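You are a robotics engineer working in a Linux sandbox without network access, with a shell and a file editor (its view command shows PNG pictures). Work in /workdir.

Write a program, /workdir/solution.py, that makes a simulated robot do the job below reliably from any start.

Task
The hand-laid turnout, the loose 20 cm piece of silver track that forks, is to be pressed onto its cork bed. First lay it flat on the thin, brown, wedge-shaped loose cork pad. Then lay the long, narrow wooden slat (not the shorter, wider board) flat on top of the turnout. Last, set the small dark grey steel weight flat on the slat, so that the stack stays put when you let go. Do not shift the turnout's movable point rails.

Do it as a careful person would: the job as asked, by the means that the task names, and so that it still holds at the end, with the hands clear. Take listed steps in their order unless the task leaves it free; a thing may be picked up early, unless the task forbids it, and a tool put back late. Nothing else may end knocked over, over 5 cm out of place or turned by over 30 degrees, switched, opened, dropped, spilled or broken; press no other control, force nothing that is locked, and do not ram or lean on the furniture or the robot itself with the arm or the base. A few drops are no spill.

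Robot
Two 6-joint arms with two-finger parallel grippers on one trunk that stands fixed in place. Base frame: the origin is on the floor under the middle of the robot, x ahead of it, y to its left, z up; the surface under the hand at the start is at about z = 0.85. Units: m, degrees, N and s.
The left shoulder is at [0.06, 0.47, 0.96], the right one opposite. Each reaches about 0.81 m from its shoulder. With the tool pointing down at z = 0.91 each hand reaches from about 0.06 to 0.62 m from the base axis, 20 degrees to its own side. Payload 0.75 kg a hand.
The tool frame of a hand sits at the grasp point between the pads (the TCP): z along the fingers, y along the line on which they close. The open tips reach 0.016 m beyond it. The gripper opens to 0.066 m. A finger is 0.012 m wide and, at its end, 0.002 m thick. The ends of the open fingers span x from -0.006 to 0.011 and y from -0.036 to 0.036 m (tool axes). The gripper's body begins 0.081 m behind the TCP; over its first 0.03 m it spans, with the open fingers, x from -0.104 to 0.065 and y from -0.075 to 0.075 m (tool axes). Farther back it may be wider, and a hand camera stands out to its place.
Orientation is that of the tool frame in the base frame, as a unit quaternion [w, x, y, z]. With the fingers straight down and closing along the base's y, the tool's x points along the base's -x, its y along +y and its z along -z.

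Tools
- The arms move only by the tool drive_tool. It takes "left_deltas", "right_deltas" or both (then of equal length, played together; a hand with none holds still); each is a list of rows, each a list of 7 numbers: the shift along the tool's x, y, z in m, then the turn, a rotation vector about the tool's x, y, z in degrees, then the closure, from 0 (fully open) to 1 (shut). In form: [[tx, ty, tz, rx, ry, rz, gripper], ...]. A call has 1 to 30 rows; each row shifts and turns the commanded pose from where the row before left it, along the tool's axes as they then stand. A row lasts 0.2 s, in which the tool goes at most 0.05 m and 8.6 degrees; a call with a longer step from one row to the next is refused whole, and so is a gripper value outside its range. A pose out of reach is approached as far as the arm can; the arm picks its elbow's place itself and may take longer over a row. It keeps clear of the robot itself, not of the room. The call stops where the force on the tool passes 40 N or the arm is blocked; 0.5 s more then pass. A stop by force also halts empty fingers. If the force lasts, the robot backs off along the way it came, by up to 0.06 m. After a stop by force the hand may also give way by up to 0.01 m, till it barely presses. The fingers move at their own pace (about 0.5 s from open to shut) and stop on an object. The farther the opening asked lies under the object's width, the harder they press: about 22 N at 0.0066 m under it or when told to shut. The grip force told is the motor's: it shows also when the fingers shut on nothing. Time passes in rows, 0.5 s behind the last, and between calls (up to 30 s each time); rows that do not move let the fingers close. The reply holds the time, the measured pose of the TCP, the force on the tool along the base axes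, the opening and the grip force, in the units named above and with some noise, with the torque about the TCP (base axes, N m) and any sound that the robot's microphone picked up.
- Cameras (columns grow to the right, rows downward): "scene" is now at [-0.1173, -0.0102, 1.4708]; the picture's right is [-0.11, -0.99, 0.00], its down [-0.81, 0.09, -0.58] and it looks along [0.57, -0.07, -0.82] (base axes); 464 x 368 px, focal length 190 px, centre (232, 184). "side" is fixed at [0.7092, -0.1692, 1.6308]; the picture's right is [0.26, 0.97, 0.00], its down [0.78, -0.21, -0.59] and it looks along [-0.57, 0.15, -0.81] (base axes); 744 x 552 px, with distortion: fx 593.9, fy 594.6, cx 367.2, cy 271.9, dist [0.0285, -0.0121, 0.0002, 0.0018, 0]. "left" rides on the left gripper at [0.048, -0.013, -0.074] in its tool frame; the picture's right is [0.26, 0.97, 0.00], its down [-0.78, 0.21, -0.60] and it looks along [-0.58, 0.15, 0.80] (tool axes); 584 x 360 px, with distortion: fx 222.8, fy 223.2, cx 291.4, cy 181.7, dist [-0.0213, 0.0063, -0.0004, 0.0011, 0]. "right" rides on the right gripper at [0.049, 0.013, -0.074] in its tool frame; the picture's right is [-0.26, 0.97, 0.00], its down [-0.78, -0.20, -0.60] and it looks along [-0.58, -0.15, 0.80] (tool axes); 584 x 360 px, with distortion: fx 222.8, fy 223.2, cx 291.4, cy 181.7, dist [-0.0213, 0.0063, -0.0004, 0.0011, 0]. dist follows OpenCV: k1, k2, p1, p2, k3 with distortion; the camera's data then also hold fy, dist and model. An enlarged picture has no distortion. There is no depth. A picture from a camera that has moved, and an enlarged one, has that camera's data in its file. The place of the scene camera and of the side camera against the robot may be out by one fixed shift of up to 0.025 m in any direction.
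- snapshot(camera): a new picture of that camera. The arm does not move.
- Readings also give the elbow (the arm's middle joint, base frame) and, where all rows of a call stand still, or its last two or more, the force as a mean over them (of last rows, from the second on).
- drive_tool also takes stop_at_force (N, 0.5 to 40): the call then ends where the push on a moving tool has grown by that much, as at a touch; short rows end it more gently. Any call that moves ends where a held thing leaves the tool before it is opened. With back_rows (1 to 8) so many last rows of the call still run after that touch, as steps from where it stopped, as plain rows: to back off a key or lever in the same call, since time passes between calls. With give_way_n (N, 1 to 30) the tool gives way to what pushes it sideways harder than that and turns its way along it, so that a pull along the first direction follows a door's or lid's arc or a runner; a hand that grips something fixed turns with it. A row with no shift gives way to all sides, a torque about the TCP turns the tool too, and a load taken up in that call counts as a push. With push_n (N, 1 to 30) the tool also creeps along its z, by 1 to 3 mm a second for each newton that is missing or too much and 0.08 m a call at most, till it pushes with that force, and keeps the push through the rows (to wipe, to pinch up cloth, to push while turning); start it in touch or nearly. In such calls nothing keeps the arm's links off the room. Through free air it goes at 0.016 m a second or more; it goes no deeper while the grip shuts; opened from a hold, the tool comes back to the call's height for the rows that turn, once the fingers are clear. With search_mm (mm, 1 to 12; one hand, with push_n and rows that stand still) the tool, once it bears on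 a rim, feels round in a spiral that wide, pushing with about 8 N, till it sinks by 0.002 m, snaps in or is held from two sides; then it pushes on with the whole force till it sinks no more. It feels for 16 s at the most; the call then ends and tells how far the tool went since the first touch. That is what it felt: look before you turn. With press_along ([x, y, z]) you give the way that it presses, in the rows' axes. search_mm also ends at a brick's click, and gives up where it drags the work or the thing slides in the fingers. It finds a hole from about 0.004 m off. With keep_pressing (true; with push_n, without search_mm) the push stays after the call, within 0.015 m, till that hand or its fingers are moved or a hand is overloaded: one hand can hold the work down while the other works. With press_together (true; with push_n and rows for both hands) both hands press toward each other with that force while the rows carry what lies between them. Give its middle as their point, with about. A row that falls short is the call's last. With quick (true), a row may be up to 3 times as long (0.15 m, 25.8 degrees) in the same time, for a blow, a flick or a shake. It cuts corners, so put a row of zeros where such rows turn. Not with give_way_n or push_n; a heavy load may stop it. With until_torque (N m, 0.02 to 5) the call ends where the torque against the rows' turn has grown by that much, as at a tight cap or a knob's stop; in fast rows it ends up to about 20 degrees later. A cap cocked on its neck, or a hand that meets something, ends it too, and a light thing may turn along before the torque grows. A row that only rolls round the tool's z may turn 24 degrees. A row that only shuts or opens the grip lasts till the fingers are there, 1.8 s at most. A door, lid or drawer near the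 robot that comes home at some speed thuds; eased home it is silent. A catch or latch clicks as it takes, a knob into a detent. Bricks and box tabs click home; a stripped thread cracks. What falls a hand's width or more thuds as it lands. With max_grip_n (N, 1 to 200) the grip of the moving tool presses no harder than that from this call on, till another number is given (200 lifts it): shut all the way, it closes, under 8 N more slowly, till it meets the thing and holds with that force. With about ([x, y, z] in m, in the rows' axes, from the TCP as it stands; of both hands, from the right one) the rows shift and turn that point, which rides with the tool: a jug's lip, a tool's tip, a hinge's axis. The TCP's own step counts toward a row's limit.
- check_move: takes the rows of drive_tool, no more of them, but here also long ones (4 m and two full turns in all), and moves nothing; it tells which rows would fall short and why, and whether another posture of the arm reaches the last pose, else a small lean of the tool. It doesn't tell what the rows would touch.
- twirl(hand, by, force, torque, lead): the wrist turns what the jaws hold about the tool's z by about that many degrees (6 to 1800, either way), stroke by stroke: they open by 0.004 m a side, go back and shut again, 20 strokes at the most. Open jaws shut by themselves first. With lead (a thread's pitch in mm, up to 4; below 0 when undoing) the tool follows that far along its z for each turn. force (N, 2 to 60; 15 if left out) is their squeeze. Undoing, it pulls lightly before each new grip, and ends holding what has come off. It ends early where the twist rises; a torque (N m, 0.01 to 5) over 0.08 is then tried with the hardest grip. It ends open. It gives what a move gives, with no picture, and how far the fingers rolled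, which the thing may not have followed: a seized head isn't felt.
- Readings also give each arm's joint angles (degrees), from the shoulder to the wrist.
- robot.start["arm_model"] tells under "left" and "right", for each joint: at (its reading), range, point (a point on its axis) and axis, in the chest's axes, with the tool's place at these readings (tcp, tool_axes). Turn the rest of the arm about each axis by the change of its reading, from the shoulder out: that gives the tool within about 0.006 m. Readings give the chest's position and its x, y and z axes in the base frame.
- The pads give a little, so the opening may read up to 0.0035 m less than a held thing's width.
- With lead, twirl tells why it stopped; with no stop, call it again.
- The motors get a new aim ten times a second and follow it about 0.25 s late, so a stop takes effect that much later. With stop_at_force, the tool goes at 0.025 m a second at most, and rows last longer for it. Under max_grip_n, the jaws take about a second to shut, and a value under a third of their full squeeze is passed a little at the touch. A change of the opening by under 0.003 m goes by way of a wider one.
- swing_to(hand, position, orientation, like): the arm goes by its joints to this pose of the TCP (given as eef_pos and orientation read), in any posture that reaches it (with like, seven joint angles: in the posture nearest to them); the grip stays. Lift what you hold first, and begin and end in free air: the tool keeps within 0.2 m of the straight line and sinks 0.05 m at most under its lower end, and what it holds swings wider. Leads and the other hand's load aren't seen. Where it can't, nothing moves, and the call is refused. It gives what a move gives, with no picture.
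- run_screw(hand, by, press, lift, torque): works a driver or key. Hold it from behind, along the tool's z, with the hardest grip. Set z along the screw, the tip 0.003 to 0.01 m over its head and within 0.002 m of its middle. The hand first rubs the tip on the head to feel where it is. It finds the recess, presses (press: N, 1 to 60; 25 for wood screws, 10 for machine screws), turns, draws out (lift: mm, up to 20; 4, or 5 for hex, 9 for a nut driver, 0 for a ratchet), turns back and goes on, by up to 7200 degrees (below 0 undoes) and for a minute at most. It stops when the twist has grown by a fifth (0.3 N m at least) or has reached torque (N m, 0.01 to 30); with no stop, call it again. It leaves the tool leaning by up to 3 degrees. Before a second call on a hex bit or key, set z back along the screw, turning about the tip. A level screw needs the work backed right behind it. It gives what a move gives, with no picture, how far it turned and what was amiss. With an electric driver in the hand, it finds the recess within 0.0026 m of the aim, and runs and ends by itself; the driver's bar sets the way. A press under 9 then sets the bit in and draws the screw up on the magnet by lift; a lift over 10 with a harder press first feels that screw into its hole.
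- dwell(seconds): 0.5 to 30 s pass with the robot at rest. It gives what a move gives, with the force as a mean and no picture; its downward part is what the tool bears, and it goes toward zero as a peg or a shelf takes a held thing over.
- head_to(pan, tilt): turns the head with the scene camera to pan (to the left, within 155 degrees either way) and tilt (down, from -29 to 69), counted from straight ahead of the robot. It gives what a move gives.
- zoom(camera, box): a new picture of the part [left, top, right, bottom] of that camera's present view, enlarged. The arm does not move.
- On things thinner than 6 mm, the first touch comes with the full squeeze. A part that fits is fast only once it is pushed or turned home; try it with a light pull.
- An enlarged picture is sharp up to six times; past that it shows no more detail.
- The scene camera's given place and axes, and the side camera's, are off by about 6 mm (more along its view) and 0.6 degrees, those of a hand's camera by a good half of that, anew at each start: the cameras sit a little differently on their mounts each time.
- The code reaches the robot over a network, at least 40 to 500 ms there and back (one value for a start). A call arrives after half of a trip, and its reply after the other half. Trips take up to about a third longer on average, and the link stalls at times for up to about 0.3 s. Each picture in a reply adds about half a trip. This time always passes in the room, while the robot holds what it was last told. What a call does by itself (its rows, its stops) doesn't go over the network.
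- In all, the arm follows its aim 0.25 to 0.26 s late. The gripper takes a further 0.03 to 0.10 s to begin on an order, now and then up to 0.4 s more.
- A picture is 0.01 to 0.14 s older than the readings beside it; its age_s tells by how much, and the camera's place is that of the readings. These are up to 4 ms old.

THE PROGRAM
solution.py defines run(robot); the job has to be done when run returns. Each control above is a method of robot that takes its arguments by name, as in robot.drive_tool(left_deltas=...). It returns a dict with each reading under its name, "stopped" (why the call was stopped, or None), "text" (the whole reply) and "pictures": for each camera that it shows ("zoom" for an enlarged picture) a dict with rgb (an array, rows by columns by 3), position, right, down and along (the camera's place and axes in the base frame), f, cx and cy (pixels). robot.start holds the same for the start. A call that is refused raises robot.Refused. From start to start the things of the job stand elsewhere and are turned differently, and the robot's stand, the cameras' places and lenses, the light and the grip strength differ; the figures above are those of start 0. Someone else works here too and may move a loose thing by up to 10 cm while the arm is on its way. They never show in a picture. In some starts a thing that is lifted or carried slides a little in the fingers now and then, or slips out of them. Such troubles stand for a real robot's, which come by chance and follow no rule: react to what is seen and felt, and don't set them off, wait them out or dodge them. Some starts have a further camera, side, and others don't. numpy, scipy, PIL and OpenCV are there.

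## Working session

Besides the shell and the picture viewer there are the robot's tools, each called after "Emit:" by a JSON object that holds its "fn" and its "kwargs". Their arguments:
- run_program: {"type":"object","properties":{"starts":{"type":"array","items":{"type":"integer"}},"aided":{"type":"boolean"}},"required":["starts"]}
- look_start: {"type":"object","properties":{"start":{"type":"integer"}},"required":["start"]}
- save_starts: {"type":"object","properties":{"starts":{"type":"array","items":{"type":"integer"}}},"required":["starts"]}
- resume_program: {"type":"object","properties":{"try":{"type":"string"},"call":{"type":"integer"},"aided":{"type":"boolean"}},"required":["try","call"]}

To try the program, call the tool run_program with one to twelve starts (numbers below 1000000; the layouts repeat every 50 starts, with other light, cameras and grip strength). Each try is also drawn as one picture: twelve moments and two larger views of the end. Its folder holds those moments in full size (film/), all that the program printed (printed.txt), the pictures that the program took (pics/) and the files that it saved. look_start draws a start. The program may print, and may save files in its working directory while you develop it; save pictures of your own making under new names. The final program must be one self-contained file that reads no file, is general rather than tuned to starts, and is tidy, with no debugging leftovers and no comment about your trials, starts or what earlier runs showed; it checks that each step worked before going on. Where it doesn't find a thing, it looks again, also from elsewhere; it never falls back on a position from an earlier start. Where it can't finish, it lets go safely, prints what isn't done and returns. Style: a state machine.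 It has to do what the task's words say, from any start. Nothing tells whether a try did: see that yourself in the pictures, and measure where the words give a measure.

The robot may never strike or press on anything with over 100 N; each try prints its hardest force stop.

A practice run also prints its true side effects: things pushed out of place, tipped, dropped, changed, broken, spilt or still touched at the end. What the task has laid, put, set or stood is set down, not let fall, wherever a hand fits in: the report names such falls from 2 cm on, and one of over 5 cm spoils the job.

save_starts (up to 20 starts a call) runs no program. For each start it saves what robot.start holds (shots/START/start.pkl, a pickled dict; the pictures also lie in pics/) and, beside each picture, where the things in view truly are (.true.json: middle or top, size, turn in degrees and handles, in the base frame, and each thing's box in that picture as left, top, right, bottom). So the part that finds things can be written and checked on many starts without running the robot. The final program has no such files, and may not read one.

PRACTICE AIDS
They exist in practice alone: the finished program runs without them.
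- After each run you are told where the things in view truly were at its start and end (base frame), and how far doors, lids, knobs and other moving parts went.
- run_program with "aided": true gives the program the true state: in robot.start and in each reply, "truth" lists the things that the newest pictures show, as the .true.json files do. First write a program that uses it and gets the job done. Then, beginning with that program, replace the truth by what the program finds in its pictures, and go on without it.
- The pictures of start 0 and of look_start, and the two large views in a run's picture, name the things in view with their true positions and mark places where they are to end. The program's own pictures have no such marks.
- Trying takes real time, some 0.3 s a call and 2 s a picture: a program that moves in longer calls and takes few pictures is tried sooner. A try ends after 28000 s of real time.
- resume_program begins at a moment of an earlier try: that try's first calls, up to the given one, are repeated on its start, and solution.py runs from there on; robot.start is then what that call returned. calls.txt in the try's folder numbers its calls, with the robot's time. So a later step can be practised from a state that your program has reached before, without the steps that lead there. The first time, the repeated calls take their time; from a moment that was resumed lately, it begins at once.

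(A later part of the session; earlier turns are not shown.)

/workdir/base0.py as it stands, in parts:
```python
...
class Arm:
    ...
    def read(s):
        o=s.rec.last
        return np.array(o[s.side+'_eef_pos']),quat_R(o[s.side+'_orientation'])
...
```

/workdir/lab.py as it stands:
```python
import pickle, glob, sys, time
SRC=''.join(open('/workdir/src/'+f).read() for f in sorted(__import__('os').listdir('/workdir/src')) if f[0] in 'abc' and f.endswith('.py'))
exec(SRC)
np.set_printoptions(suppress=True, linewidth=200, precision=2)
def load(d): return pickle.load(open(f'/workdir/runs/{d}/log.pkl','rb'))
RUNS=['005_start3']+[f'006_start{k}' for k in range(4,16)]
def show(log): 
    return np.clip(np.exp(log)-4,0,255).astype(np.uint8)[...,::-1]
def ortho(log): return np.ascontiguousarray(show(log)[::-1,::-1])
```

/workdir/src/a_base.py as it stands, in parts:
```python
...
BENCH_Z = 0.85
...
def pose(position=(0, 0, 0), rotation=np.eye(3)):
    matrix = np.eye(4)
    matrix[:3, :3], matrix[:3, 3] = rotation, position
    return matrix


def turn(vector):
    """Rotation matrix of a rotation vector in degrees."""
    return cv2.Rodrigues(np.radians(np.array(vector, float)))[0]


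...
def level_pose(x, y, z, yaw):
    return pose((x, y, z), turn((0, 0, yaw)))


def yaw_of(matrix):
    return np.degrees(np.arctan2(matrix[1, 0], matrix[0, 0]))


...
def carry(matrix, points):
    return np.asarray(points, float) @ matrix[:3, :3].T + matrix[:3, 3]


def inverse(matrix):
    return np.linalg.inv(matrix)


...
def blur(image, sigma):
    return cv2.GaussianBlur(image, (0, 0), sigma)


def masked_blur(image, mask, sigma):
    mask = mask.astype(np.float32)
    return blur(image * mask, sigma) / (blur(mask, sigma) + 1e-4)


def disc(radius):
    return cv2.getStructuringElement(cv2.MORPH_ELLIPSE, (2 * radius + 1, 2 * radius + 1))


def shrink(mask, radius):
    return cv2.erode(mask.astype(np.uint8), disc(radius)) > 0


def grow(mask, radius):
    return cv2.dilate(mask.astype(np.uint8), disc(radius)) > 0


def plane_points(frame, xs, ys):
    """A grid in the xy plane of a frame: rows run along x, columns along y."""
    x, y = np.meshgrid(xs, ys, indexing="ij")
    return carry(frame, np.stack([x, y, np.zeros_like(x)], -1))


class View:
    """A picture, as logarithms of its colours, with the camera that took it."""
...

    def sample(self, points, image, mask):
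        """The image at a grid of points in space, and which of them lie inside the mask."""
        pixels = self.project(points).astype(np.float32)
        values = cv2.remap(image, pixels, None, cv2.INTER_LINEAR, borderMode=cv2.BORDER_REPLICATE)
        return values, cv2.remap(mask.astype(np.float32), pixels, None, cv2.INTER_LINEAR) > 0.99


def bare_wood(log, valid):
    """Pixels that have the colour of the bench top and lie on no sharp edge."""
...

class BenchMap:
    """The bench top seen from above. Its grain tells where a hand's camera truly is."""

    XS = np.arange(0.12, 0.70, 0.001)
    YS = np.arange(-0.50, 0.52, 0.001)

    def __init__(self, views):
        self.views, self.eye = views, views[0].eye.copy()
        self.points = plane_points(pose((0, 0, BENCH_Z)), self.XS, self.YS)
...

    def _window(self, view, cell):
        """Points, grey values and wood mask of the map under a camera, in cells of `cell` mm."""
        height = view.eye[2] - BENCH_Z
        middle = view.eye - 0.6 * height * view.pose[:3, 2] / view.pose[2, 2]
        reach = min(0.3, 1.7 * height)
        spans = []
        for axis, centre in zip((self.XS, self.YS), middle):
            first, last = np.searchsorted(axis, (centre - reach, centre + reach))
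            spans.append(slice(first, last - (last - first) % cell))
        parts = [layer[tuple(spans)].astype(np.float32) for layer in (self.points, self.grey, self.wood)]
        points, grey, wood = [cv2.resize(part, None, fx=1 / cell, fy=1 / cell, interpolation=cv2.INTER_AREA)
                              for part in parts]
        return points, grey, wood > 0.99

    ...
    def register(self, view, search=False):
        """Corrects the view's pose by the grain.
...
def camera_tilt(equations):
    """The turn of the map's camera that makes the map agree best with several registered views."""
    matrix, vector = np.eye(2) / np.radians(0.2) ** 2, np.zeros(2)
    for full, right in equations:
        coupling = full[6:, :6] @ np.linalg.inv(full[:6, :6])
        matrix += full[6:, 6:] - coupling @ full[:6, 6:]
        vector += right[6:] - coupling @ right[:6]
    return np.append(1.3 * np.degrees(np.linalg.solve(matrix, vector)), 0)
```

View /workdir/v/a.png

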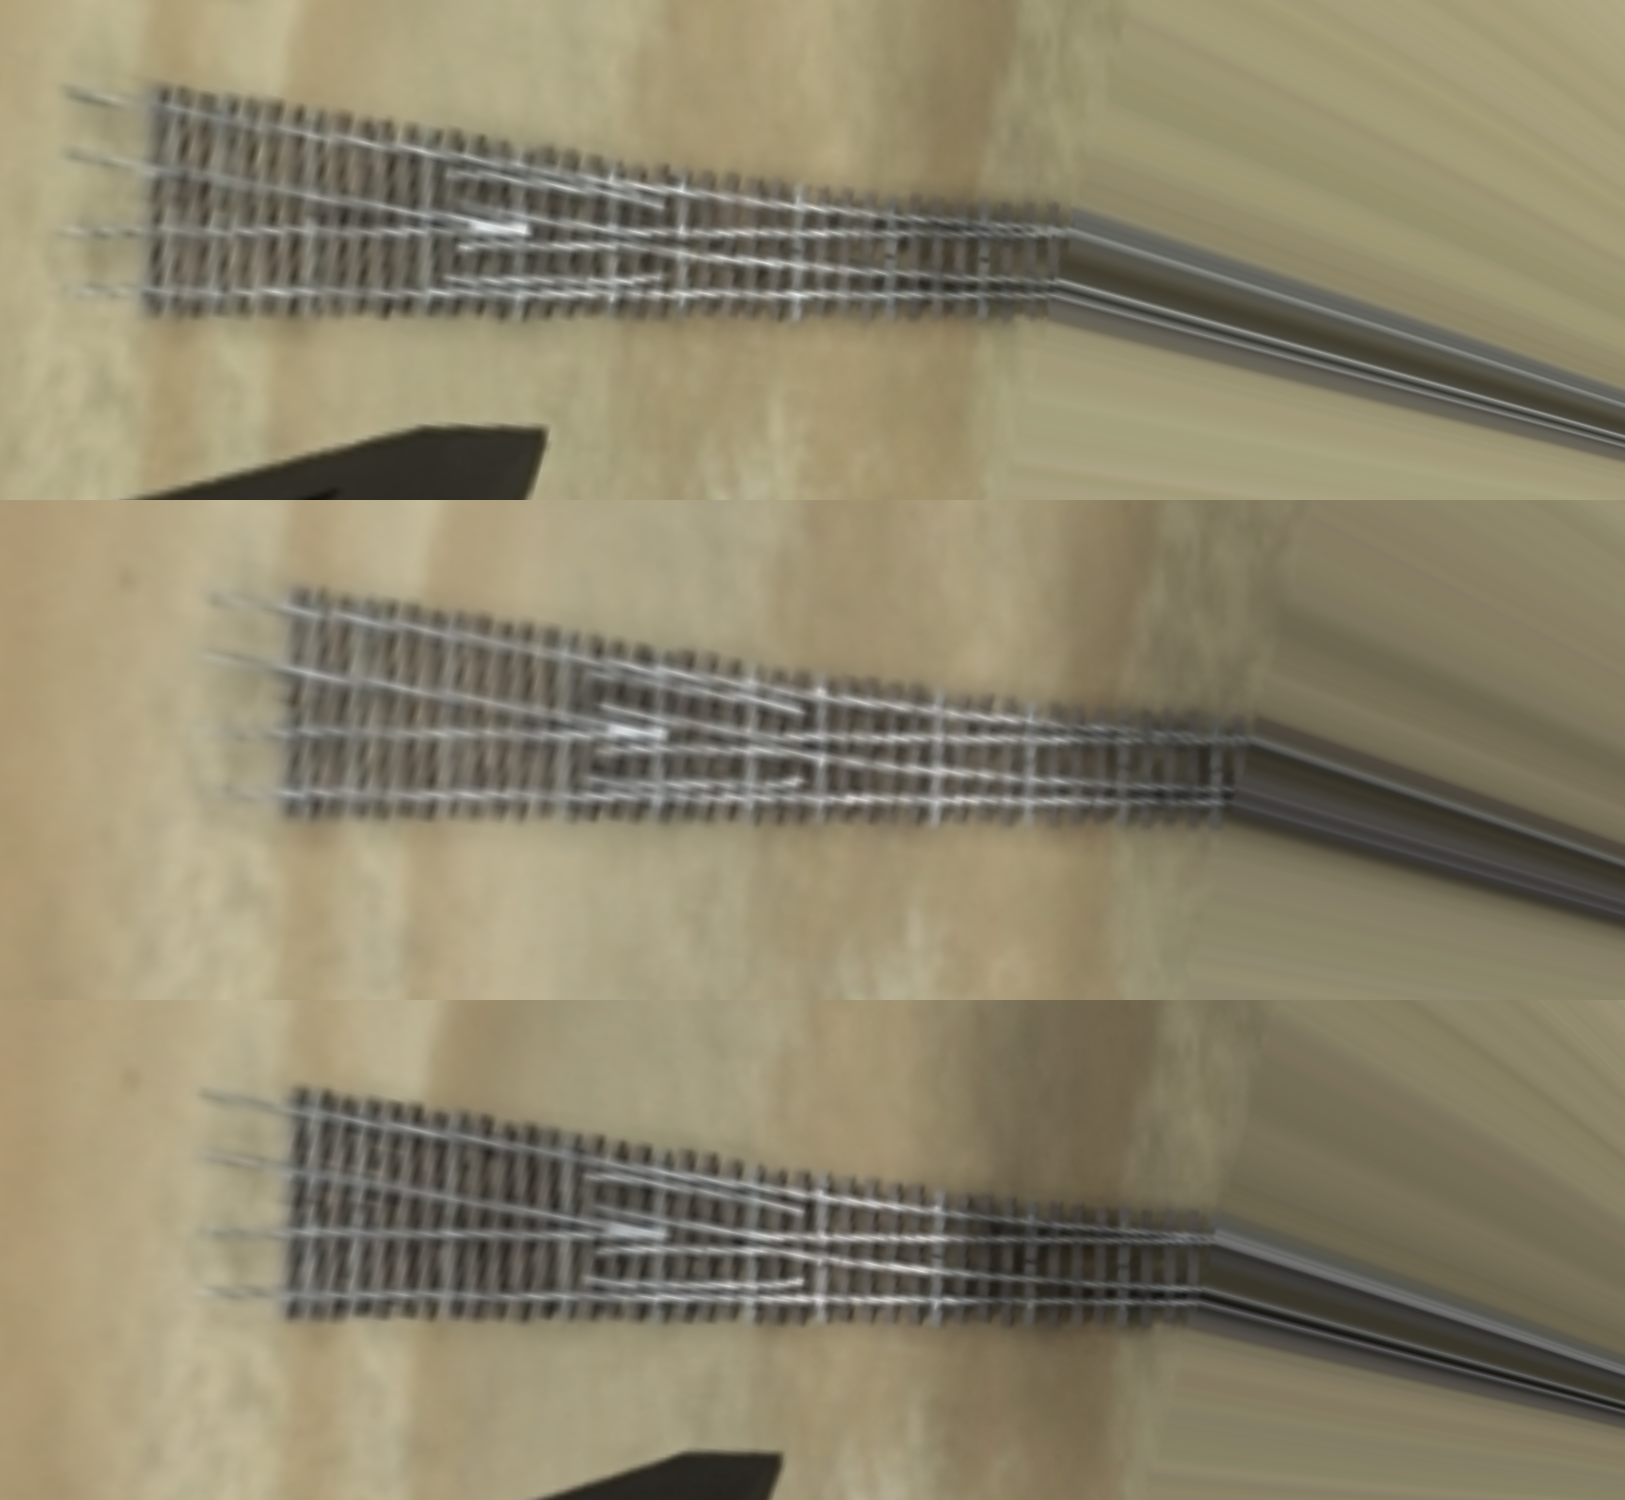

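```bash
cd /workdir; cat > t9.py <<'EOF'
from lab import *
for r in RUNS[:8]:
    L=load(r); views=[View(o['pictures']['zoom']) for n,k,o in L if n=='zoom'][:2]
    hv=[View(L[0][2]['pictures'][s]) for s in ('left','right')]+[View(o['pictures'][k['camera']]) for n,k,o in L if n=='snapshot' and k['camera']!='scene'][::3]
    tot=np.zeros(3); out=[]
    for it in range(3):
        b=BenchMap(views)
        eq=[b.register(v,it==0) for v in hv]
        if it==0: each=[camera_tilt([e])[:2] if e else None for e in eq]
        d=camera_tilt([e for e in eq[:2] if e]); d2=camera_tilt([e for e in eq[2:] if e]); tot+=d; out.append((d[:2],d2[:2]))
        for v in views: v.pose=pose(v.eye,turn(d)@v.pose[:3,:3])
    print(r,'each',*each); print('    ',*out,tot)
EOF
python3 t9.py
```

```text
005_start3 each [0.42 0.28] [0.39 0.22] [0.45 0.25] [0.4 0.2] [0.39 0.25] None
     (array([0.42, 0.26]), array([0.41, 0.23])) (array([-0.09, -0.09]), array([-0.11, -0.09])) (array([0.02, 0.03]), array([0.  , 0.01])) [0.35 0.2  0.  ]
006_start4 each None [-0.18  0.34] [-0.24  0.34] [-0.18  0.35] [-0.2   0.43] [-0.28  0.44]
     (array([-0.18,  0.34]), array([-0.23,  0.41])) (array([ 0.02, -0.06]), array([ 0.  , -0.01])) (array([0.  , 0.02]), array([-0.02,  0.05])) [-0.16  0.3   0.  ]
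006_start5 each [0.07 0.42] [0.09 0.35] [0.08 0.34] [0.07 0.36] [0.04 0.34] [0.09 0.31]
     (array([0.08, 0.38]), array([0.07, 0.34])) (array([-0.02, -0.1 ]), array([-0.01, -0.12])) (array([0.01, 0.03]), array([ 0.01, -0.  ])) [0.07 0.31 0.  ]
006_start6 each [-0.67  0.41] None [-0.69  0.44] [-0.75  0.4 ] [-0.58  0.34] [-0.67  0.52]
     (array([-0.67,  0.41]), array([-0.69,  0.44])) (array([ 0.17, -0.14]), array([ 0.17, -0.08])) (array([-0.04,  0.04]), array([-0.06,  0.08])) [-0.54  0.31  0.  ]
006_start7 each [ 0.46 -0.3 ] None [ 0.43 -0.36] [ 0.4  -0.35] [ 0.35 -0.28] [ 0.13 -0.27]
     (array([ 0.46, -0.3 ]), array([ 0.38, -0.34])) (array([-0.14,  0.05]), array([-0.2 ,  0.05])) (array([ 0.03, -0.01]), array([-0.02, -0.01])) [ 0.36 -0.27  0.  ]
006_start8 each [-0.59  0.12] [-0.6   0.18] [-0.61  0.15] [-0.68  0.12] [-0.55  0.17] [-0.38  0.28]
     (array([-0.6 ,  0.14]), array([-0.56,  0.19])) (array([ 0.15, -0.04]), array([ 0.17, -0.02])) (array([-0.04,  0.01]), array([-0.01,  0.04])) [-0.48  0.11  0.  ]
006_start9 each [-0.31 -0.11] [-0.33 -0.13] [-0.37 -0.15] [-0.39 -0.12] [-0.31 -0.19] [-0.42 -0.14]
     (array([-0.32, -0.12]), array([-0.37, -0.14])) (array([0.07, 0.03]), array([0.04, 0.01])) (array([-0.01, -0.01]), array([-0.05, -0.03])) [-0.27 -0.1   0.  ]
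006_start10 each [0.17 0.13] [0.17 0.15] [0.13 0.15] [0.14 0.11] [0.17 0.11] [0.2  0.18]
     (array([0.17, 0.14]), array([0.15, 0.13])) (array([-0.04, -0.04]), array([-0.07, -0.04])) (array([0.01, 0.01]), array([-0.02,  0.01])) [0.14 0.11 0.  ]
```

```bash
cd /workdir; sed -i 's/np.append(1.3 \* np.degrees/np.append(np.degrees/' src/a_base.py; cat > t8.py <<'EOF'
from lab import *
rows=[]
for r in ['006_start5','006_start9','006_start12']:
    L=load(r); views=[View(o['pictures']['zoom']) for n,k,o in L if n=='zoom'][:2]; b=BenchMap(views)
    d=camera_tilt([e for e in [b.register(View(L[0][2]['pictures'][s]),True) for s in ('left','right')] if e])
    for v in views: v.pose=pose(v.eye,turn(d)@v.pose[:3,:3])
    b=BenchMap(views)
    T={t['name']:t for t in L[4][2]['truth']}
    vs=[View(o['pictures']['right']) for n,k,o in L if n=='snapshot' and k['camera']=='right']
    v=vs[3]; print(b.register(v,True) is not None, T['cork turnout pad'])
    c=T['cork turnout pad']['centre']
    P=plane_points(level_pose(c[0],c[1],.853,T['cork turnout pad']['yaw']-90),np.arange(-.04,.04,.0002),np.arange(-.09,.09,.0002))
    rows.append(np.hstack([show(v.sample(P,v.log,v.clear)[0]),show(views[1].sample(P,views[1].log,views[1].clear)[0])]))
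cv2.imwrite('v/a.png',np.vstack(rows))
EOF
python3 t8.py
```

```text
True {'name': 'cork turnout pad', 'centre': [0.366, -0.191, 0.851], 'size': [0.12, 0.044, 0.003], 'yaw': -11.0, 'tilt': 0, 'foot_top_z': [0.85, 0.853]}
True {'name': 'cork turnout pad', 'centre': [0.437, -0.16, 0.851], 'size': [0.12, 0.044, 0.003], 'yaw': 76.0, 'tilt': 0, 'foot_top_z': [0.85, 0.853]}
True {'name': 'cork turnout pad', 'centre': [0.248, -0.216, 0.851], 'size': [0.12, 0.044, 0.003], 'yaw': 82.0, 'tilt': 0, 'foot_top_z': [0.85, 0.853]}
```

View /workdir/v/a.png

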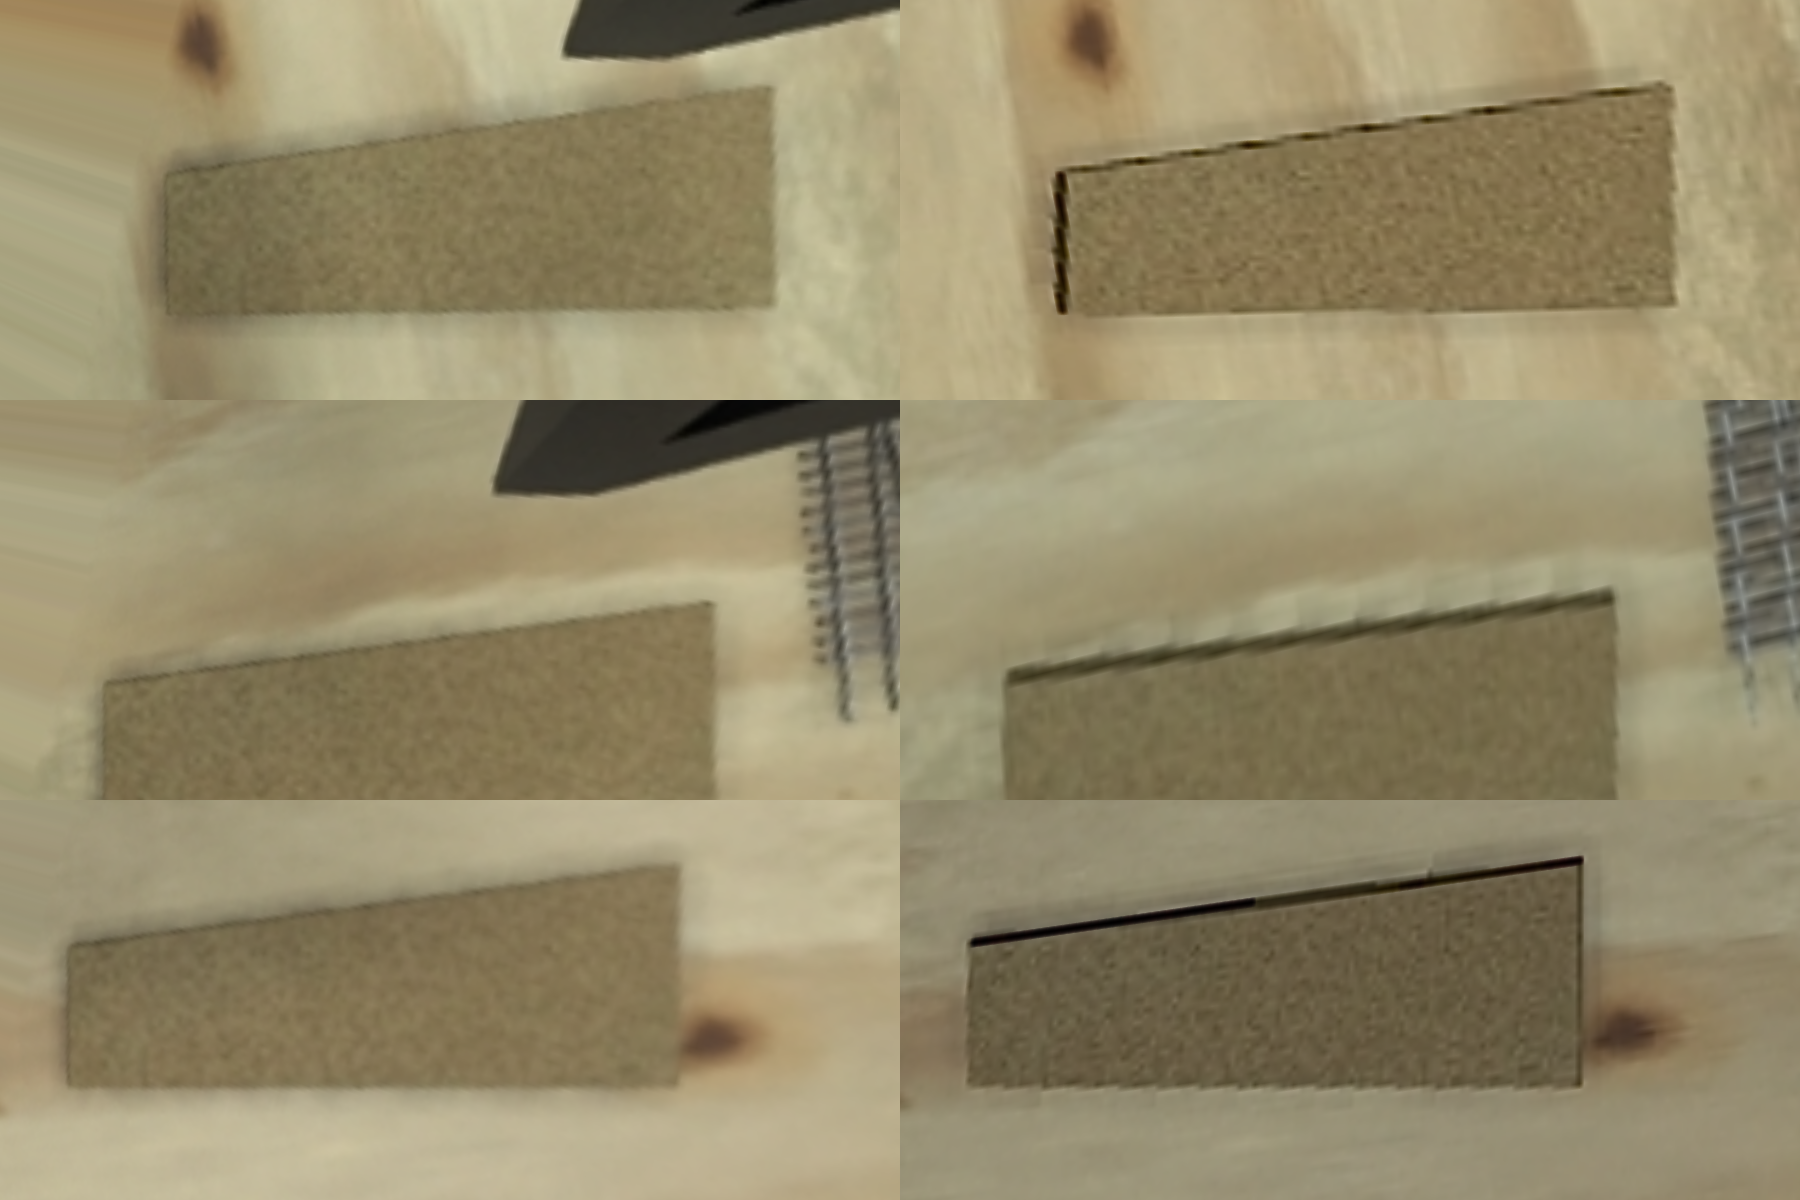

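```bash
cd /workdir; python3 - <<'EOF'
s=open('src/a_base.py').read()
old=s[s.index('class BenchMap:'):s.index('    def _window(self')]
new='''class BenchMap(View):
    """The scene camera's views joined into one that looks straight down, a pixel to a millimetre.

    The grain of the bench top in it tells where a hand's camera truly is.
    """

    XS = np.arange(0.12, 0.70, 0.001)
    YS = np.arange(-0.50, 0.52, 0.001)

    def __init__(self, views):
        eye = views[0].eye
        self.points = plane_points(pose((0, 0, BENCH_Z)), self.XS, self.YS)
        total, weights = 0, 0
        for view in views:
            colours, seen = view.sample(self.points, view.log, view.clear)
            weight = cv2.distanceTransform(seen.astype(np.uint8), cv2.DIST_L2, 3) ** 2
            total, weights = total + colours * weight[..., None], weights + weight
        super().__init__({"rgb": np.exp(total / (weights[..., None] + 1e-6)) - 4, "position": eye,
                          "right": (0, 1, 0), "down": (1, 0, 0), "along": (0, 0, -1),
                          "f": 1000 * (eye[2] - BENCH_Z), "cx": 1000 * (eye[1] - self.YS[0]) + 0.5,
                          "cy": 1000 * (eye[0] - self.XS[0]) + 0.5})
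        self.clear = weights > 0
        self.wood = bare_wood(self.log, self.clear)
        self.grey = self.log.mean(2)

'''
s=s.replace(old,new)
s=s.replace('''    def sample(self, points, image, mask):''','''    def hide_fingers(self):
        """Leaves out the large dark parts that reach in from the picture's lower edge."""
        light = blur(self.log.mean(2), 1)
        dark = grow(shrink(light < np.percentile(light, 90) - 1.05, 3), 3)
        labels = cv2.connectedComponents(dark.astype(np.uint8))[1]
        self.clear = ~grow(dark & np.isin(labels, labels[-1]), 2)

    def sample(self, points, image, mask):''')
open('src/a_base.py','w').write(s)
EOF
cat > src/a_shapes.py <<'EOF'


# ---------------------------------------------------------------- the things of the job

def edge_field(view, frame, xs, ys, sigma):
    """Which way the picture gets bluer in a plane, as arrows of length 0 to 1, and where that is seen.

    Steel is bluer than the bench top, cork and the slat are yellower, and shadows change neither.
    """
    cell = xs[1] - xs[0]
    blue = view.log[..., 2] - view.log[..., :2].mean(2)
    pixels = cell * view.focal[0] / np.linalg.norm(view.eye - frame[:3, 3])
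    values, seen = view.sample(plane_points(frame, xs, ys), blur(blue, max(0.3, 0.4 * pixels)), view.clear)
    values = masked_blur(values, seen, sigma / cell)
    steps = np.stack([cv2.Sobel(values, -1, 0, 1), cv2.Sobel(values, -1, 1, 0)], -1) * 0.31 * sigma / cell
    seen = shrink(seen, int(sigma / cell) + 1)
    steps *= seen[..., None]
    strongest = cv2.dilate(np.linalg.norm(steps, axis=2), disc(int(1.5 * sigma / cell)))
    return (steps / np.hypot(strongest, 0.04)[..., None]).astype(np.float32), seen


class Shape:
    """A flat thing with one straight side, given by its widths (to the left) at stations along it, in mm.

    Its frame lies in the middle of its underside, with x toward the wider end.
    """

    def __init__(self, name, stations, widths, height, steel, overhang=0):
        self.name, self.height, self.steel = name, height / 1000, steel
        self.length = (stations[-1] - stations[0] + 2 * overhang) / 1000
        self.period = 180 if widths[0] == widths[-1] else 360
        middle = np.interp(0, stations, widths)
        self.width = abs(middle) / 1000
        bisector = np.degrees((widths[-1] - widths[0]) / 2 / (stations[-1] - stations[0]))
        corners = [(stations[0], 0, 0), (stations[-1], 0, 0)] + [(x, y, 0) for x, y in zip(stations, widths)][::-1]
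        self.corners = carry(inverse(level_pose(0, middle / 2, 0, bisector)), corners) / 1000
        self.rim, self.normals = [], []
        for first, second in zip(self.corners, np.roll(self.corners, -1, 0)):
            length = np.linalg.norm(second - first)
            count = int(length / 0.003)
            self.rim += [first + (second - first) * (k + 1) / (count + 1) for k in range(count)]
            self.normals += [np.cross(second - first, (0, 0, np.sign(middle))) / length] * count
        self.rim, self.normals = np.array(self.rim), np.array(self.normals)

    def _outline(self, view, place):
        """The rim as the camera sees it in the plane of the top; only wood shows its side faces."""
        eye = carry(inverse(place), view.eye)
        facing = ((eye - self.rim) * self.normals).sum(1) > 0
        share = facing * (not self.steel) * self.height / eye[2]
        return self.rim + (eye - self.rim) * share[:, None] * (1, 1, 0)

    def fit(self, view, place, reach=0.006, scale=1):
        """The best place near the given one, how well the rim shows there, and how much of it is in view."""
        cell, sigma = 0.0005, 0.0012
        xs, ys = [np.arange(-half, half, cell) for half in np.abs(self.corners).max(0)[:2] + 2 * reach + 0.012]
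        field, seen = edge_field(view, place @ pose((0, 0, self.height)), xs, ys, sigma)
        field = np.dstack([field, seen.astype(np.float32)])
        rim = scale * self._outline(view, place) @ (1, 1j, 0)
        inward = self.normals @ (1, 1j, 0) * (-1 if self.steel else 1)
        steps = np.stack(np.meshgrid(*[np.linspace(-1, 1, 11)] * 3), -1).reshape(-1, 3) * (1, 1, 2 / self.length)
        best = np.zeros(3)
        for span in (reach, reach / 4, reach / 16):
            tries = best + span * steps
            spin = np.exp(1j * tries[:, 2:])
            spots = (rim * spin + tries[:, :1] + 1j * tries[:, 1:2] - xs[0] - 1j * ys[0]) / cell
            found = cv2.remap(field, spots.imag.astype(np.float32), spots.real.astype(np.float32), cv2.INTER_LINEAR)
            support = ((found[..., 0] + 1j * found[..., 1]) * np.conj(inward * spin)).real.mean(1)
            index = (support - 0.01 * np.square(tries * (1, 1, self.length / 2) / reach).sum(1)).argmax()
            best = tries[index]
        share = found[index, :, 2].mean()
        return place @ level_pose(*best[:2], 0, np.degrees(best[2])), support[index] / max(share, 0.2), share

    def candidates(self, view, xs, ys, count=4):
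        """The likeliest places on the bench within a grid, whichever way the thing is turned."""
        cell = xs[1] - xs[0]
        field, _ = edge_field(view, pose((0, 0, BENCH_Z + self.height)), xs, ys, 0.0025)
        margin = int(self.length / 2 / cell) + 4
        across, along = np.pad(field, ((margin, margin), (margin, margin), (0, 0))).transpose(2, 0, 1).copy()
        best, yaws = np.zeros((2, len(xs), len(ys)), np.float32)
        for yaw in np.arange(0, self.period, 0.7 / self.length):
            spin, score = turn((0, 0, yaw))[:2].T, np.zeros_like(best)
            for point, normal in zip(self.rim[::2] @ spin / cell, self.normals[::2] @ spin * (-1 if self.steel else 1)):
                row, column = np.round(point).astype(int) + margin
                window = np.s_[row:row + len(xs), column:column + len(ys)]
                score += cv2.addWeighted(across[window], normal[0], along[window], normal[1], 0)
            yaws[score > best], best = yaw, np.maximum(best, score)
        places = []
        for _ in range(count):
            row, column = np.unravel_index(best.argmax(), best.shape)
            places += [level_pose(xs[row], ys[column], BENCH_Z, yaws[row, column] + flip)
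                       for flip in range(0, self.period, 180)]
            cv2.circle(best, (int(column), int(row)), int(0.03 / cell), 0, -1)
        return places

    def tint(self, view, place):
        """The middle's colour (logarithms)."""
        xs, ys = np.linspace(-0.3, 0.3, 12) * self.length, np.linspace(-0.3, 0.3, 5) * self.width
        return view.sample(plane_points(place @ pose((0, 0, self.height)), xs, ys), view.log, view.clear)[0].mean((0, 1))


PAD = Shape("cork pad", (-60, 60), (28, 44), 3, steel=False)
TURNOUT = Shape("turnout", (-89, -60, -30, 0, 40, 88), (-17.5, -18, -19.5, -23.2, -29.3, -36.5), 3,
                steel=True, overhang=13)
SLAT = Shape("slat", (-84, 84), (32, 32), 4, steel=False)
WEIGHT = Shape("weight", (-25, 25), (25, 25), 20, steel=True)
STACK = (PAD, TURNOUT, SLAT, WEIGHT)
EOF
cat >> lab.py <<'EOF'
NAMES=dict(zip(STACK,('cork turnout pad','hand-laid turnout','wooden slat','steel gluing weight')))
def tilted_map(L):
    views=[View(o['pictures']['zoom']) for n,k,o in L if n=='zoom'][:2]; b=BenchMap(views)
    d=camera_tilt([e for e in [b.register(View(L[0][2]['pictures'][s]),True) for s in ('left','right')] if e])
    for v in views: v.pose=pose(v.eye,turn(d)@v.pose[:3,:3])
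    return views,BenchMap(views)
EOF
cat > t10.py <<'EOF'
from lab import *
for r in RUNS[int(sys.argv[1]):int(sys.argv[2])]:
    L=load(r); views,b=tilted_map(L); T={t['name']:t for t in L[4][2]['truth']}
    wood=np.median(b.log[b.wood],0)
    for sh in STACK:
        t=time.time(); C=sh.candidates(b,np.arange(.14,.66,.0025),np.arange(-.45,.47,.0025)); t1=time.time()
        F=sorted([sh.fit(b,c) for c in C],key=lambda f:-f[1]*f[2]); t2=time.time()
        c=np.array(T[NAMES[sh]]['centre'])
        sc=np.arange(.95,1.06,.01); ss=[sh.fit(b,F[0][0],0.003,s)[1] for s in sc]
        print(r[4:],sh.name[:4],'%.1f %.1f'%(t1-t,t2-t1),'sc %.2f %.2f'%(sc[np.argmax(ss)],max(ss)),*['| %s %4.0f %.2f %s'%(np.round((f[0][:2,3]-c[:2])*1e3).astype(int),yaw_of(f[0]),f[1],sh.tint(b,f[0])-wood) for f in F[:3]])
EOF
python3 t10.py 0 6
```

```text
start3 cork 0.4 0.4 sc 1.02 0.89 | [  8 -13]   79 0.82 [-0.3  -0.34 -0.43] | [294  78]  -91 0.56 [-0.37 -0.53 -0.86] | [ 275 -228]   70 0.55 [-1.15 -1.21 -1.36]
start3 turn 0.7 0.5 sc 1.02 0.62 | [3 0]   -3 0.62 [-0.39 -0.34 -0.18] | [330 198]   94 0.58 [-1.15 -1.1  -1.01] | [330 166]   94 0.56 [-1.13 -1.09 -1.  ]
start3 slat 0.3 0.3 sc 1.02 0.80 | [  7 -10]  104 0.76 [-0.12 -0.13 -0.21] | [142 225]   89 0.58 [-0.42 -0.48 -0.58] | [143 288]   91 0.53 [-0.43 -0.48 -0.56]
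start3 weig 0.1 0.2 sc 1.00 0.96 | [ 1 -8]  127 0.95 [-0.33 -0.22  0.12] | [357 269]   99 0.72 [-0.48 -0.24  0.15] | [ 407 -424]   90 0.63 [-1.26 -1.18 -0.94]
start4 cork 0.3 0.4 sc 1.00 0.86 | [ 6 -5]   49 0.87 [-0.31 -0.36 -0.46] | [-86 279]   86 0.62 [-0.79 -0.91 -1.06] | [-60 372]  -94 0.59 [-0.83 -0.92 -1.06]
start4 turn 0.7 0.5 sc 0.95 0.74 | [29  4]   -4 0.71 [-0.55 -0.5  -0.34] | [5 7]   -4 0.66 [-0.44 -0.39 -0.22] | [ 85 232]   94 0.50 [0.04 0.06 0.08]
start4 slat 0.3 0.2 sc 0.96 0.70 | [-210 -102]   89 0.68 [-0.82 -0.95 -1.11] | [-181   59]   89 0.67 [-0.84 -0.93 -1.07] | [-211 -139]   89 0.66 [-0.84 -0.98 -1.15]
start4 weig 0.1 0.1 sc 1.00 0.94 | [ 3 -2]   42 0.94 [-0.49 -0.37 -0.04] | [-19 -66]   -1 0.55 [-0.45 -0.39 -0.21] | [  79 -486]   81 0.44 [0.06 0.07 0.09]
start5 cork 0.4 0.5 sc 1.02 0.82 | [ 3 -4]   -6 0.73 [-0.28 -0.33 -0.44] | [-178  112]   87 0.60 [-1.03 -1.08 -1.11] | [-178  156]   87 0.60 [-1.06 -1.13 -1.16]
start5 turn 0.6 0.5 sc 0.97 0.49 | [113 103]  -94 0.47 [0.03 0.04 0.06] | [22  7]   -2 0.45 [-0.71 -0.7  -0.64] | [280 413]  -93 0.44 [-0.54 -0.36 -0.3 ]
start5 slat 0.3 0.3 sc 0.95 0.77 | [-207 -479]   91 0.73 [-0.94 -1.   -1.  ] | [-208 -443]   90 0.71 [-0.95 -1.01 -1.01] | [-208 -396]   90 0.71 [-0.97 -1.02 -1.02]
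start5 weig 0.1 0.2 sc 1.00 0.96 | [0 3]    4 0.95 [-0.28 -0.17  0.14] | [330 228]   99 0.77 [-0.47 -0.23  0.14] | [139  43]   87 0.46 [0.08 0.1  0.13]
start6 cork 0.3 0.5 sc 1.02 0.84 | [12 10]   98 0.75 [-0.29 -0.34 -0.44] | [-167  240]   87 0.59 [-0.97 -1.02 -1.05] | [-133  446]  -94 0.57 [-0.9  -0.99 -1.12]
start6 turn 0.7 0.6 sc 0.95 0.61 | [33 17]   -4 0.56 [-0.91 -0.89 -0.82] | [ 140 -372]  -93 0.47 [0.04 0.06 0.07] | [118 102]  -95 0.47 [0.03 0.04 0.05]
start6 slat 0.3 0.3 sc 0.95 0.77 | [-257 -455]   90 0.70 [-0.93 -0.99 -0.99] | [-257 -358]   90 0.69 [-0.95 -1.01 -1.02] | [-257 -318]   90 0.66 [-0.97 -1.02 -1.03]
start6 weig 0.1 0.2 sc 1.00 0.94 | [ 6 13]   59 0.94 [-0.37 -0.27  0.05] | [299 262]   98 0.71 [-0.47 -0.23  0.14] | [106  76]   85 0.53 [0.08 0.1  0.13]
start7 cork 0.4 0.4 sc 1.02 0.86 | [4 6] -135 0.76 [-0.28 -0.32 -0.44] | [-91 328]  -93 0.60 [-0.83 -0.91 -1.06] | [-92 358]  -93 0.57 [-0.83 -0.92 -1.07]
start7 turn 0.6 0.6 sc 0.96 0.70 | [33 14]   -3 0.67 [-0.74 -0.67 -0.56] | [19 15]   -2 0.60 [-0.65 -0.59 -0.47] | [ 143 -377]  -92 0.48 [0.03 0.04 0.05]
start7 slat 0.4 0.3 sc 0.96 0.76 | [-207 -442]   91 0.72 [-0.9  -0.96 -0.99] | [-207 -487]   90 0.72 [-0.91 -0.96 -0.98] | [-208 -392]   91 0.71 [-0.9  -0.96 -0.99]
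start7 weig 0.1 0.2 sc 1.02 0.94 | [ 9 11]  168 0.93 [-0.56 -0.44 -0.14] | [131 298]   99 0.73 [-0.43 -0.2   0.14] | [-114  -47]   -1 0.53 [-0.57 -0.5  -0.35]
start8 cork 0.3 0.4 sc 1.03 0.89 | [2 2]  -88 0.80 [-0.29 -0.33 -0.43] | [-218  224]   87 0.60 [-0.83 -0.89 -0.91] | [-184  365]  -93 0.59 [-0.76 -0.86 -0.99]
start8 turn 0.6 0.4 sc 0.96 0.72 | [31 12]   -3 0.68 [-0.54 -0.49 -0.34] | [10 14]   -4 0.62 [-0.55 -0.5  -0.36] | [ 139 -383]  -92 0.49 [0.02 0.03 0.04]
start8 slat 0.4 0.3 sc 0.96 0.77 | [-228 -387]   90 0.72 [-0.92 -0.98 -0.99] | [-228 -349]   90 0.72 [-0.93 -0.98 -0.99] | [-229 -321]   90 0.70 [-0.93 -0.98 -0.98]
start8 weig 0.1 0.2 sc 1.02 0.95 | [3 9]   21 0.94 [-0.43 -0.31  0.01] | [290 265]   99 0.71 [-0.44 -0.2   0.17] | [ 35 -82]    0 0.56 [-0.51 -0.45 -0.28]
```

```bash
cd /workdir; python3 - <<'EOF'
s=open('src/a_base.py').read()
s=s.replace('''        self.grey = self.log.mean(2)

''','''        self.grey = self.log.mean(2)
        self.colour = np.median(self.log[self.wood], 0)
        bright = shrink(blur(self.grey, 1.5) > self.colour.mean() - 0.3, 5)
        _, labels, stats, _ = cv2.connectedComponentsWithStats(bright.astype(np.uint8))
        largest = cv2.findNonZero((labels == 1 + stats[1:, cv2.CC_STAT_AREA].argmax()).astype(np.uint8))
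        self.clear &= grow(cv2.fillConvexPoly(np.zeros(labels.shape, np.uint8), cv2.convexHull(largest), 1), 5)
        self.wood &= self.clear

''')
open('src/a_base.py','w').write(s)
s=open('src/a_shapes.py').read()
s=s.replace('''def edge_field(view, frame, xs, ys, sigma):
    """Which way the picture gets bluer in a plane, as arrows of length 0 to 1, and where that is seen.

    Steel is bluer than the bench top, cork and the slat are yellower, and shadows change neither.
    """
    cell = xs[1] - xs[0]
    blue = view.log[..., 2] - view.log[..., :2].mean(2)
''','''def edge_field(view, mix, frame, xs, ys, sigma):
    """Which way a mix of the colours falls off in a plane, as arrows of length 0 to 1, and where that is seen."""
    cell = xs[1] - xs[0]
    shade = view.log @ np.float32(mix)
''').replace("blur(blue,","blur(shade,").replace("-1) * 0.31 * sigma","-1) * -0.31 * sigma")
s=s.replace("height, steel, overhang=0):","height, mix, overhang=0):").replace("self.name, self.height, self.steel = name, height / 1000, steel","self.name, self.height, self.mix = name, height / 1000, mix")
s=s.replace("(not self.steel)","(self.mix is WOODEN)").replace("edge_field(view, ","edge_field(view, self.mix, ").replace("edge_field(view, self.mix, mix,","edge_field(view, mix,")
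s=s.replace(" * (-1 if self.steel else 1)","").replace("inward","outward")
s=s.replace("3, steel=False","3, WOODEN").replace("4, steel=False","4, WOODEN").replace("steel=True, overhang","TRACK, overhang").replace("steel=True","STEEL")
s=s.replace('''def edge_field''','''# Mixes of red, green and blue that are higher on a thing than on the bench around it.
WOODEN = (0.4, 0.4, -1.1)              # yellower and a little darker
TRACK = (-0.5, -0.5, 0.55)             # darker and bluer
STEEL = (-0.5, -0.5, 1.0)              # bluer


def edge_field''',1)
open('src/a_shapes.py','w').write(s)
EOF
python3 t10.py 0 7
```

```text
start3 cork 0.3 0.4 sc 1.02 0.93 | [  8 -13]   78 0.85 [-0.3  -0.34 -0.43] | [ 275 -227]   70 0.68 [-1.15 -1.22 -1.37] | [ 275 -226] -117 0.66 [-1.14 -1.2  -1.34]
start3 turn 0.8 0.4 sc 1.01 0.89 | [ 4 -3]   -3 0.85 [-0.64 -0.61 -0.47] | [-22  -2]   -3 0.60 [-0.58 -0.55 -0.41] | [24 -4]   -4 0.60 [-0.51 -0.47 -0.31]
start3 slat 0.3 0.2 sc 1.03 0.80 | [  8 -11]  104 0.73 [-0.12 -0.13 -0.21] | [ 110 -400]   67 0.67 [-1.13 -1.18 -1.3 ] | [117 -70]   87 0.48 [-0.34 -0.48 -0.76]
start3 weig 0.1 0.1 sc 1.00 0.96 | [ 1 -8]  127 0.95 [-0.33 -0.22  0.12] | [356 268]   97 0.69 [-0.48 -0.24  0.15] | [106 -72]   -1 0.50 [-0.54 -0.49 -0.32]
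start4 cork 0.3 0.4 sc 1.00 0.91 | [ 6 -5]   49 0.91 [-0.31 -0.36 -0.46] | [134 310]   94 0.69 [-0.11 -0.1  -0.19] | [133 310]  -79 0.58 [-0.11 -0.1  -0.19]
start4 turn 0.9 0.4 sc 1.00 0.88 | [4 5]   -4 0.88 [-0.52 -0.48 -0.31] | [23  4]   -4 0.65 [-0.49 -0.44 -0.28] | [-19   7]   -2 0.56 [-0.43 -0.38 -0.22]
start4 slat 0.4 0.2 sc 1.01 0.49 | [113 130]   94 0.48 [-0.65 -0.86 -1.01] | [116  79]   94 0.46 [-0.65 -0.86 -0.99] | [  80 -267]   91 0.42 [-0.04 -0.08 -0.11]
start4 weig 0.1 0.1 sc 1.00 0.94 | [ 3 -2]   42 0.94 [-0.49 -0.37 -0.04] | [-19 -66]   -1 0.55 [-0.45 -0.39 -0.21] | [  79 -486]   81 0.44 [0.06 0.07 0.09]
start5 cork 0.4 0.3 sc 1.02 0.85 | [ 3 -4]   -7 0.75 [-0.28 -0.33 -0.44] | [152 479]  -83 0.56 [-0.83 -1.1  -1.3 ] | [152 474]   91 0.52 [-0.86 -1.12 -1.33]
start5 turn 0.8 0.4 sc 0.98 0.87 | [3 9]   -3 0.85 [-0.78 -0.77 -0.73] | [23  8]   -3 0.59 [-0.48 -0.45 -0.32] | [-26   9]   -3 0.55 [-0.68 -0.66 -0.6 ]
start5 slat 0.3 0.2 sc 0.95 0.54 | [-93 148]   91 0.52 [-0.04 -0.04 -0.06] | [119 111]   95 0.49 [-0.7  -0.91 -1.08] | [123  61]   94 0.47 [-0.74 -0.96 -1.12]
start5 weig 0.0 0.1 sc 1.00 0.96 | [0 3]    4 0.95 [-0.28 -0.17  0.14] | [330 228]   99 0.77 [-0.47 -0.23  0.14] | [139  43]   87 0.46 [0.08 0.1  0.13]
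start6 cork 0.3 0.2 sc 1.02 0.90 | [12 10]   98 0.79 [-0.29 -0.34 -0.44] | [ 264 -165]   71 0.64 [-1.59 -1.64 -1.73] | [ 263 -166] -117 0.57 [-1.59 -1.65 -1.73]
start6 turn 0.7 0.4 sc 0.98 0.85 | [ 8 18]   -3 0.81 [-0.93 -0.9  -0.81] | [-18  19]   -3 0.55 [-0.69 -0.66 -0.55] | [31 16]   -4 0.53 [-0.71 -0.68 -0.56]
start6 slat 0.3 0.2 sc 0.95 0.50 | [ 179 -552]   68 0.44 [-1.63 -1.68 -1.78] | [ 76 179]   94 0.42 [-0.66 -0.86 -1.  ] | [ 167 -583]   67 0.41 [-1.41 -1.46 -1.6 ]
start6 weig 0.1 0.1 sc 1.00 0.94 | [ 6 13]   59 0.94 [-0.37 -0.27  0.05] | [106  76]   85 0.53 [0.08 0.1  0.13] | [280  19]   16 0.47 [-0.19  0.01  0.37]
start7 cork 0.3 0.3 sc 1.03 0.90 | [4 6] -135 0.78 [-0.28 -0.32 -0.44] | [ 312 -213]   72 0.60 [-1.39 -1.43 -1.53] | [ 311 -214] -117 0.57 [-1.38 -1.42 -1.51]
start7 turn 0.8 0.5 sc 1.01 0.86 | [11 15]   -3 0.81 [-0.7  -0.64 -0.52] | [-18  17]   -1 0.57 [-0.56 -0.5  -0.37] | [ 275 -330]   64 0.57 [-1.81 -1.82 -1.81]
start7 slat 0.3 0.2 sc 1.01 0.47 | [122 149]   95 0.47 [-0.61 -0.82 -0.96] | [126 102]   95 0.44 [-0.67 -0.88 -1.04] | [ 234 -579]   68 0.44 [-1.41 -1.45 -1.54]
start7 weig 0.1 0.1 sc 1.02 0.94 | [ 9 11]  168 0.93 [-0.56 -0.44 -0.14] | [131 298]   99 0.73 [-0.44 -0.2   0.14] | [-114  -47]   -1 0.53 [-0.57 -0.5  -0.35]
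start8 cork 0.3 0.3 sc 1.03 0.92 | [2 2]  -88 0.81 [-0.29 -0.33 -0.43] | [ 227 -183] -117 0.69 [-1.05 -1.1  -1.26] | [ 226 -185]   70 0.68 [-1.05 -1.11 -1.25]
start8 turn 0.7 0.4 sc 1.02 0.88 | [ 8 13]   -3 0.86 [-0.51 -0.46 -0.3 ] | [-14  14]   -2 0.65 [-0.59 -0.53 -0.39] | [28 11]   -4 0.55 [-0.55 -0.5  -0.35]
start8 slat 0.3 0.2 sc 0.95 0.51 | [ 216 -566]   67 0.45 [-1.5  -1.53 -1.62] | [107 168]   95 0.45 [-0.56 -0.76 -0.88] | [ 202 -598]   67 0.43 [-1.27 -1.31 -1.41]
start8 weig 0.1 0.1 sc 1.02 0.95 | [3 9]   21 0.94 [-0.43 -0.31  0.01] | [290 265]   99 0.71 [-0.44 -0.2   0.17] | [ 35 -82]    0 0.56 [-0.51 -0.45 -0.28]
start9 cork 0.4 0.4 sc 1.02 0.90 | [ 24 -14]   80 0.86 [-0.28 -0.33 -0.43] | [101 435]  -84 0.61 [-0.81 -1.07 -1.23] | [  6 366]  -99 0.61 [-0.1  -0.1  -0.19]
start9 turn 0.9 0.7 sc 1.02 0.89 | [18 -4]   -3 0.85 [-0.52 -0.47 -0.31] | [-8 -2]   -1 0.60 [-0.47 -0.42 -0.27] | [39 -5]   -4 0.55 [-0.44 -0.39 -0.23]
start9 slat 0.4 0.3 sc 0.97 0.63 | [-106  125]   89 0.59 [-0.04 -0.04 -0.06] | [-106  102]   91 0.53 [-0.03 -0.03 -0.04] | [111  12]   94 0.50 [-0.72 -0.93 -1.07]
start9 weig 0.1 0.2 sc 1.00 0.95 | [17 -7]   91 0.95 [-0.4  -0.29  0.03] | [338 123]   95 0.70 [-0.46 -0.22  0.15] | [  91 -216]   -2 0.54 [-0.43 -0.37 -0.2 ]
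```

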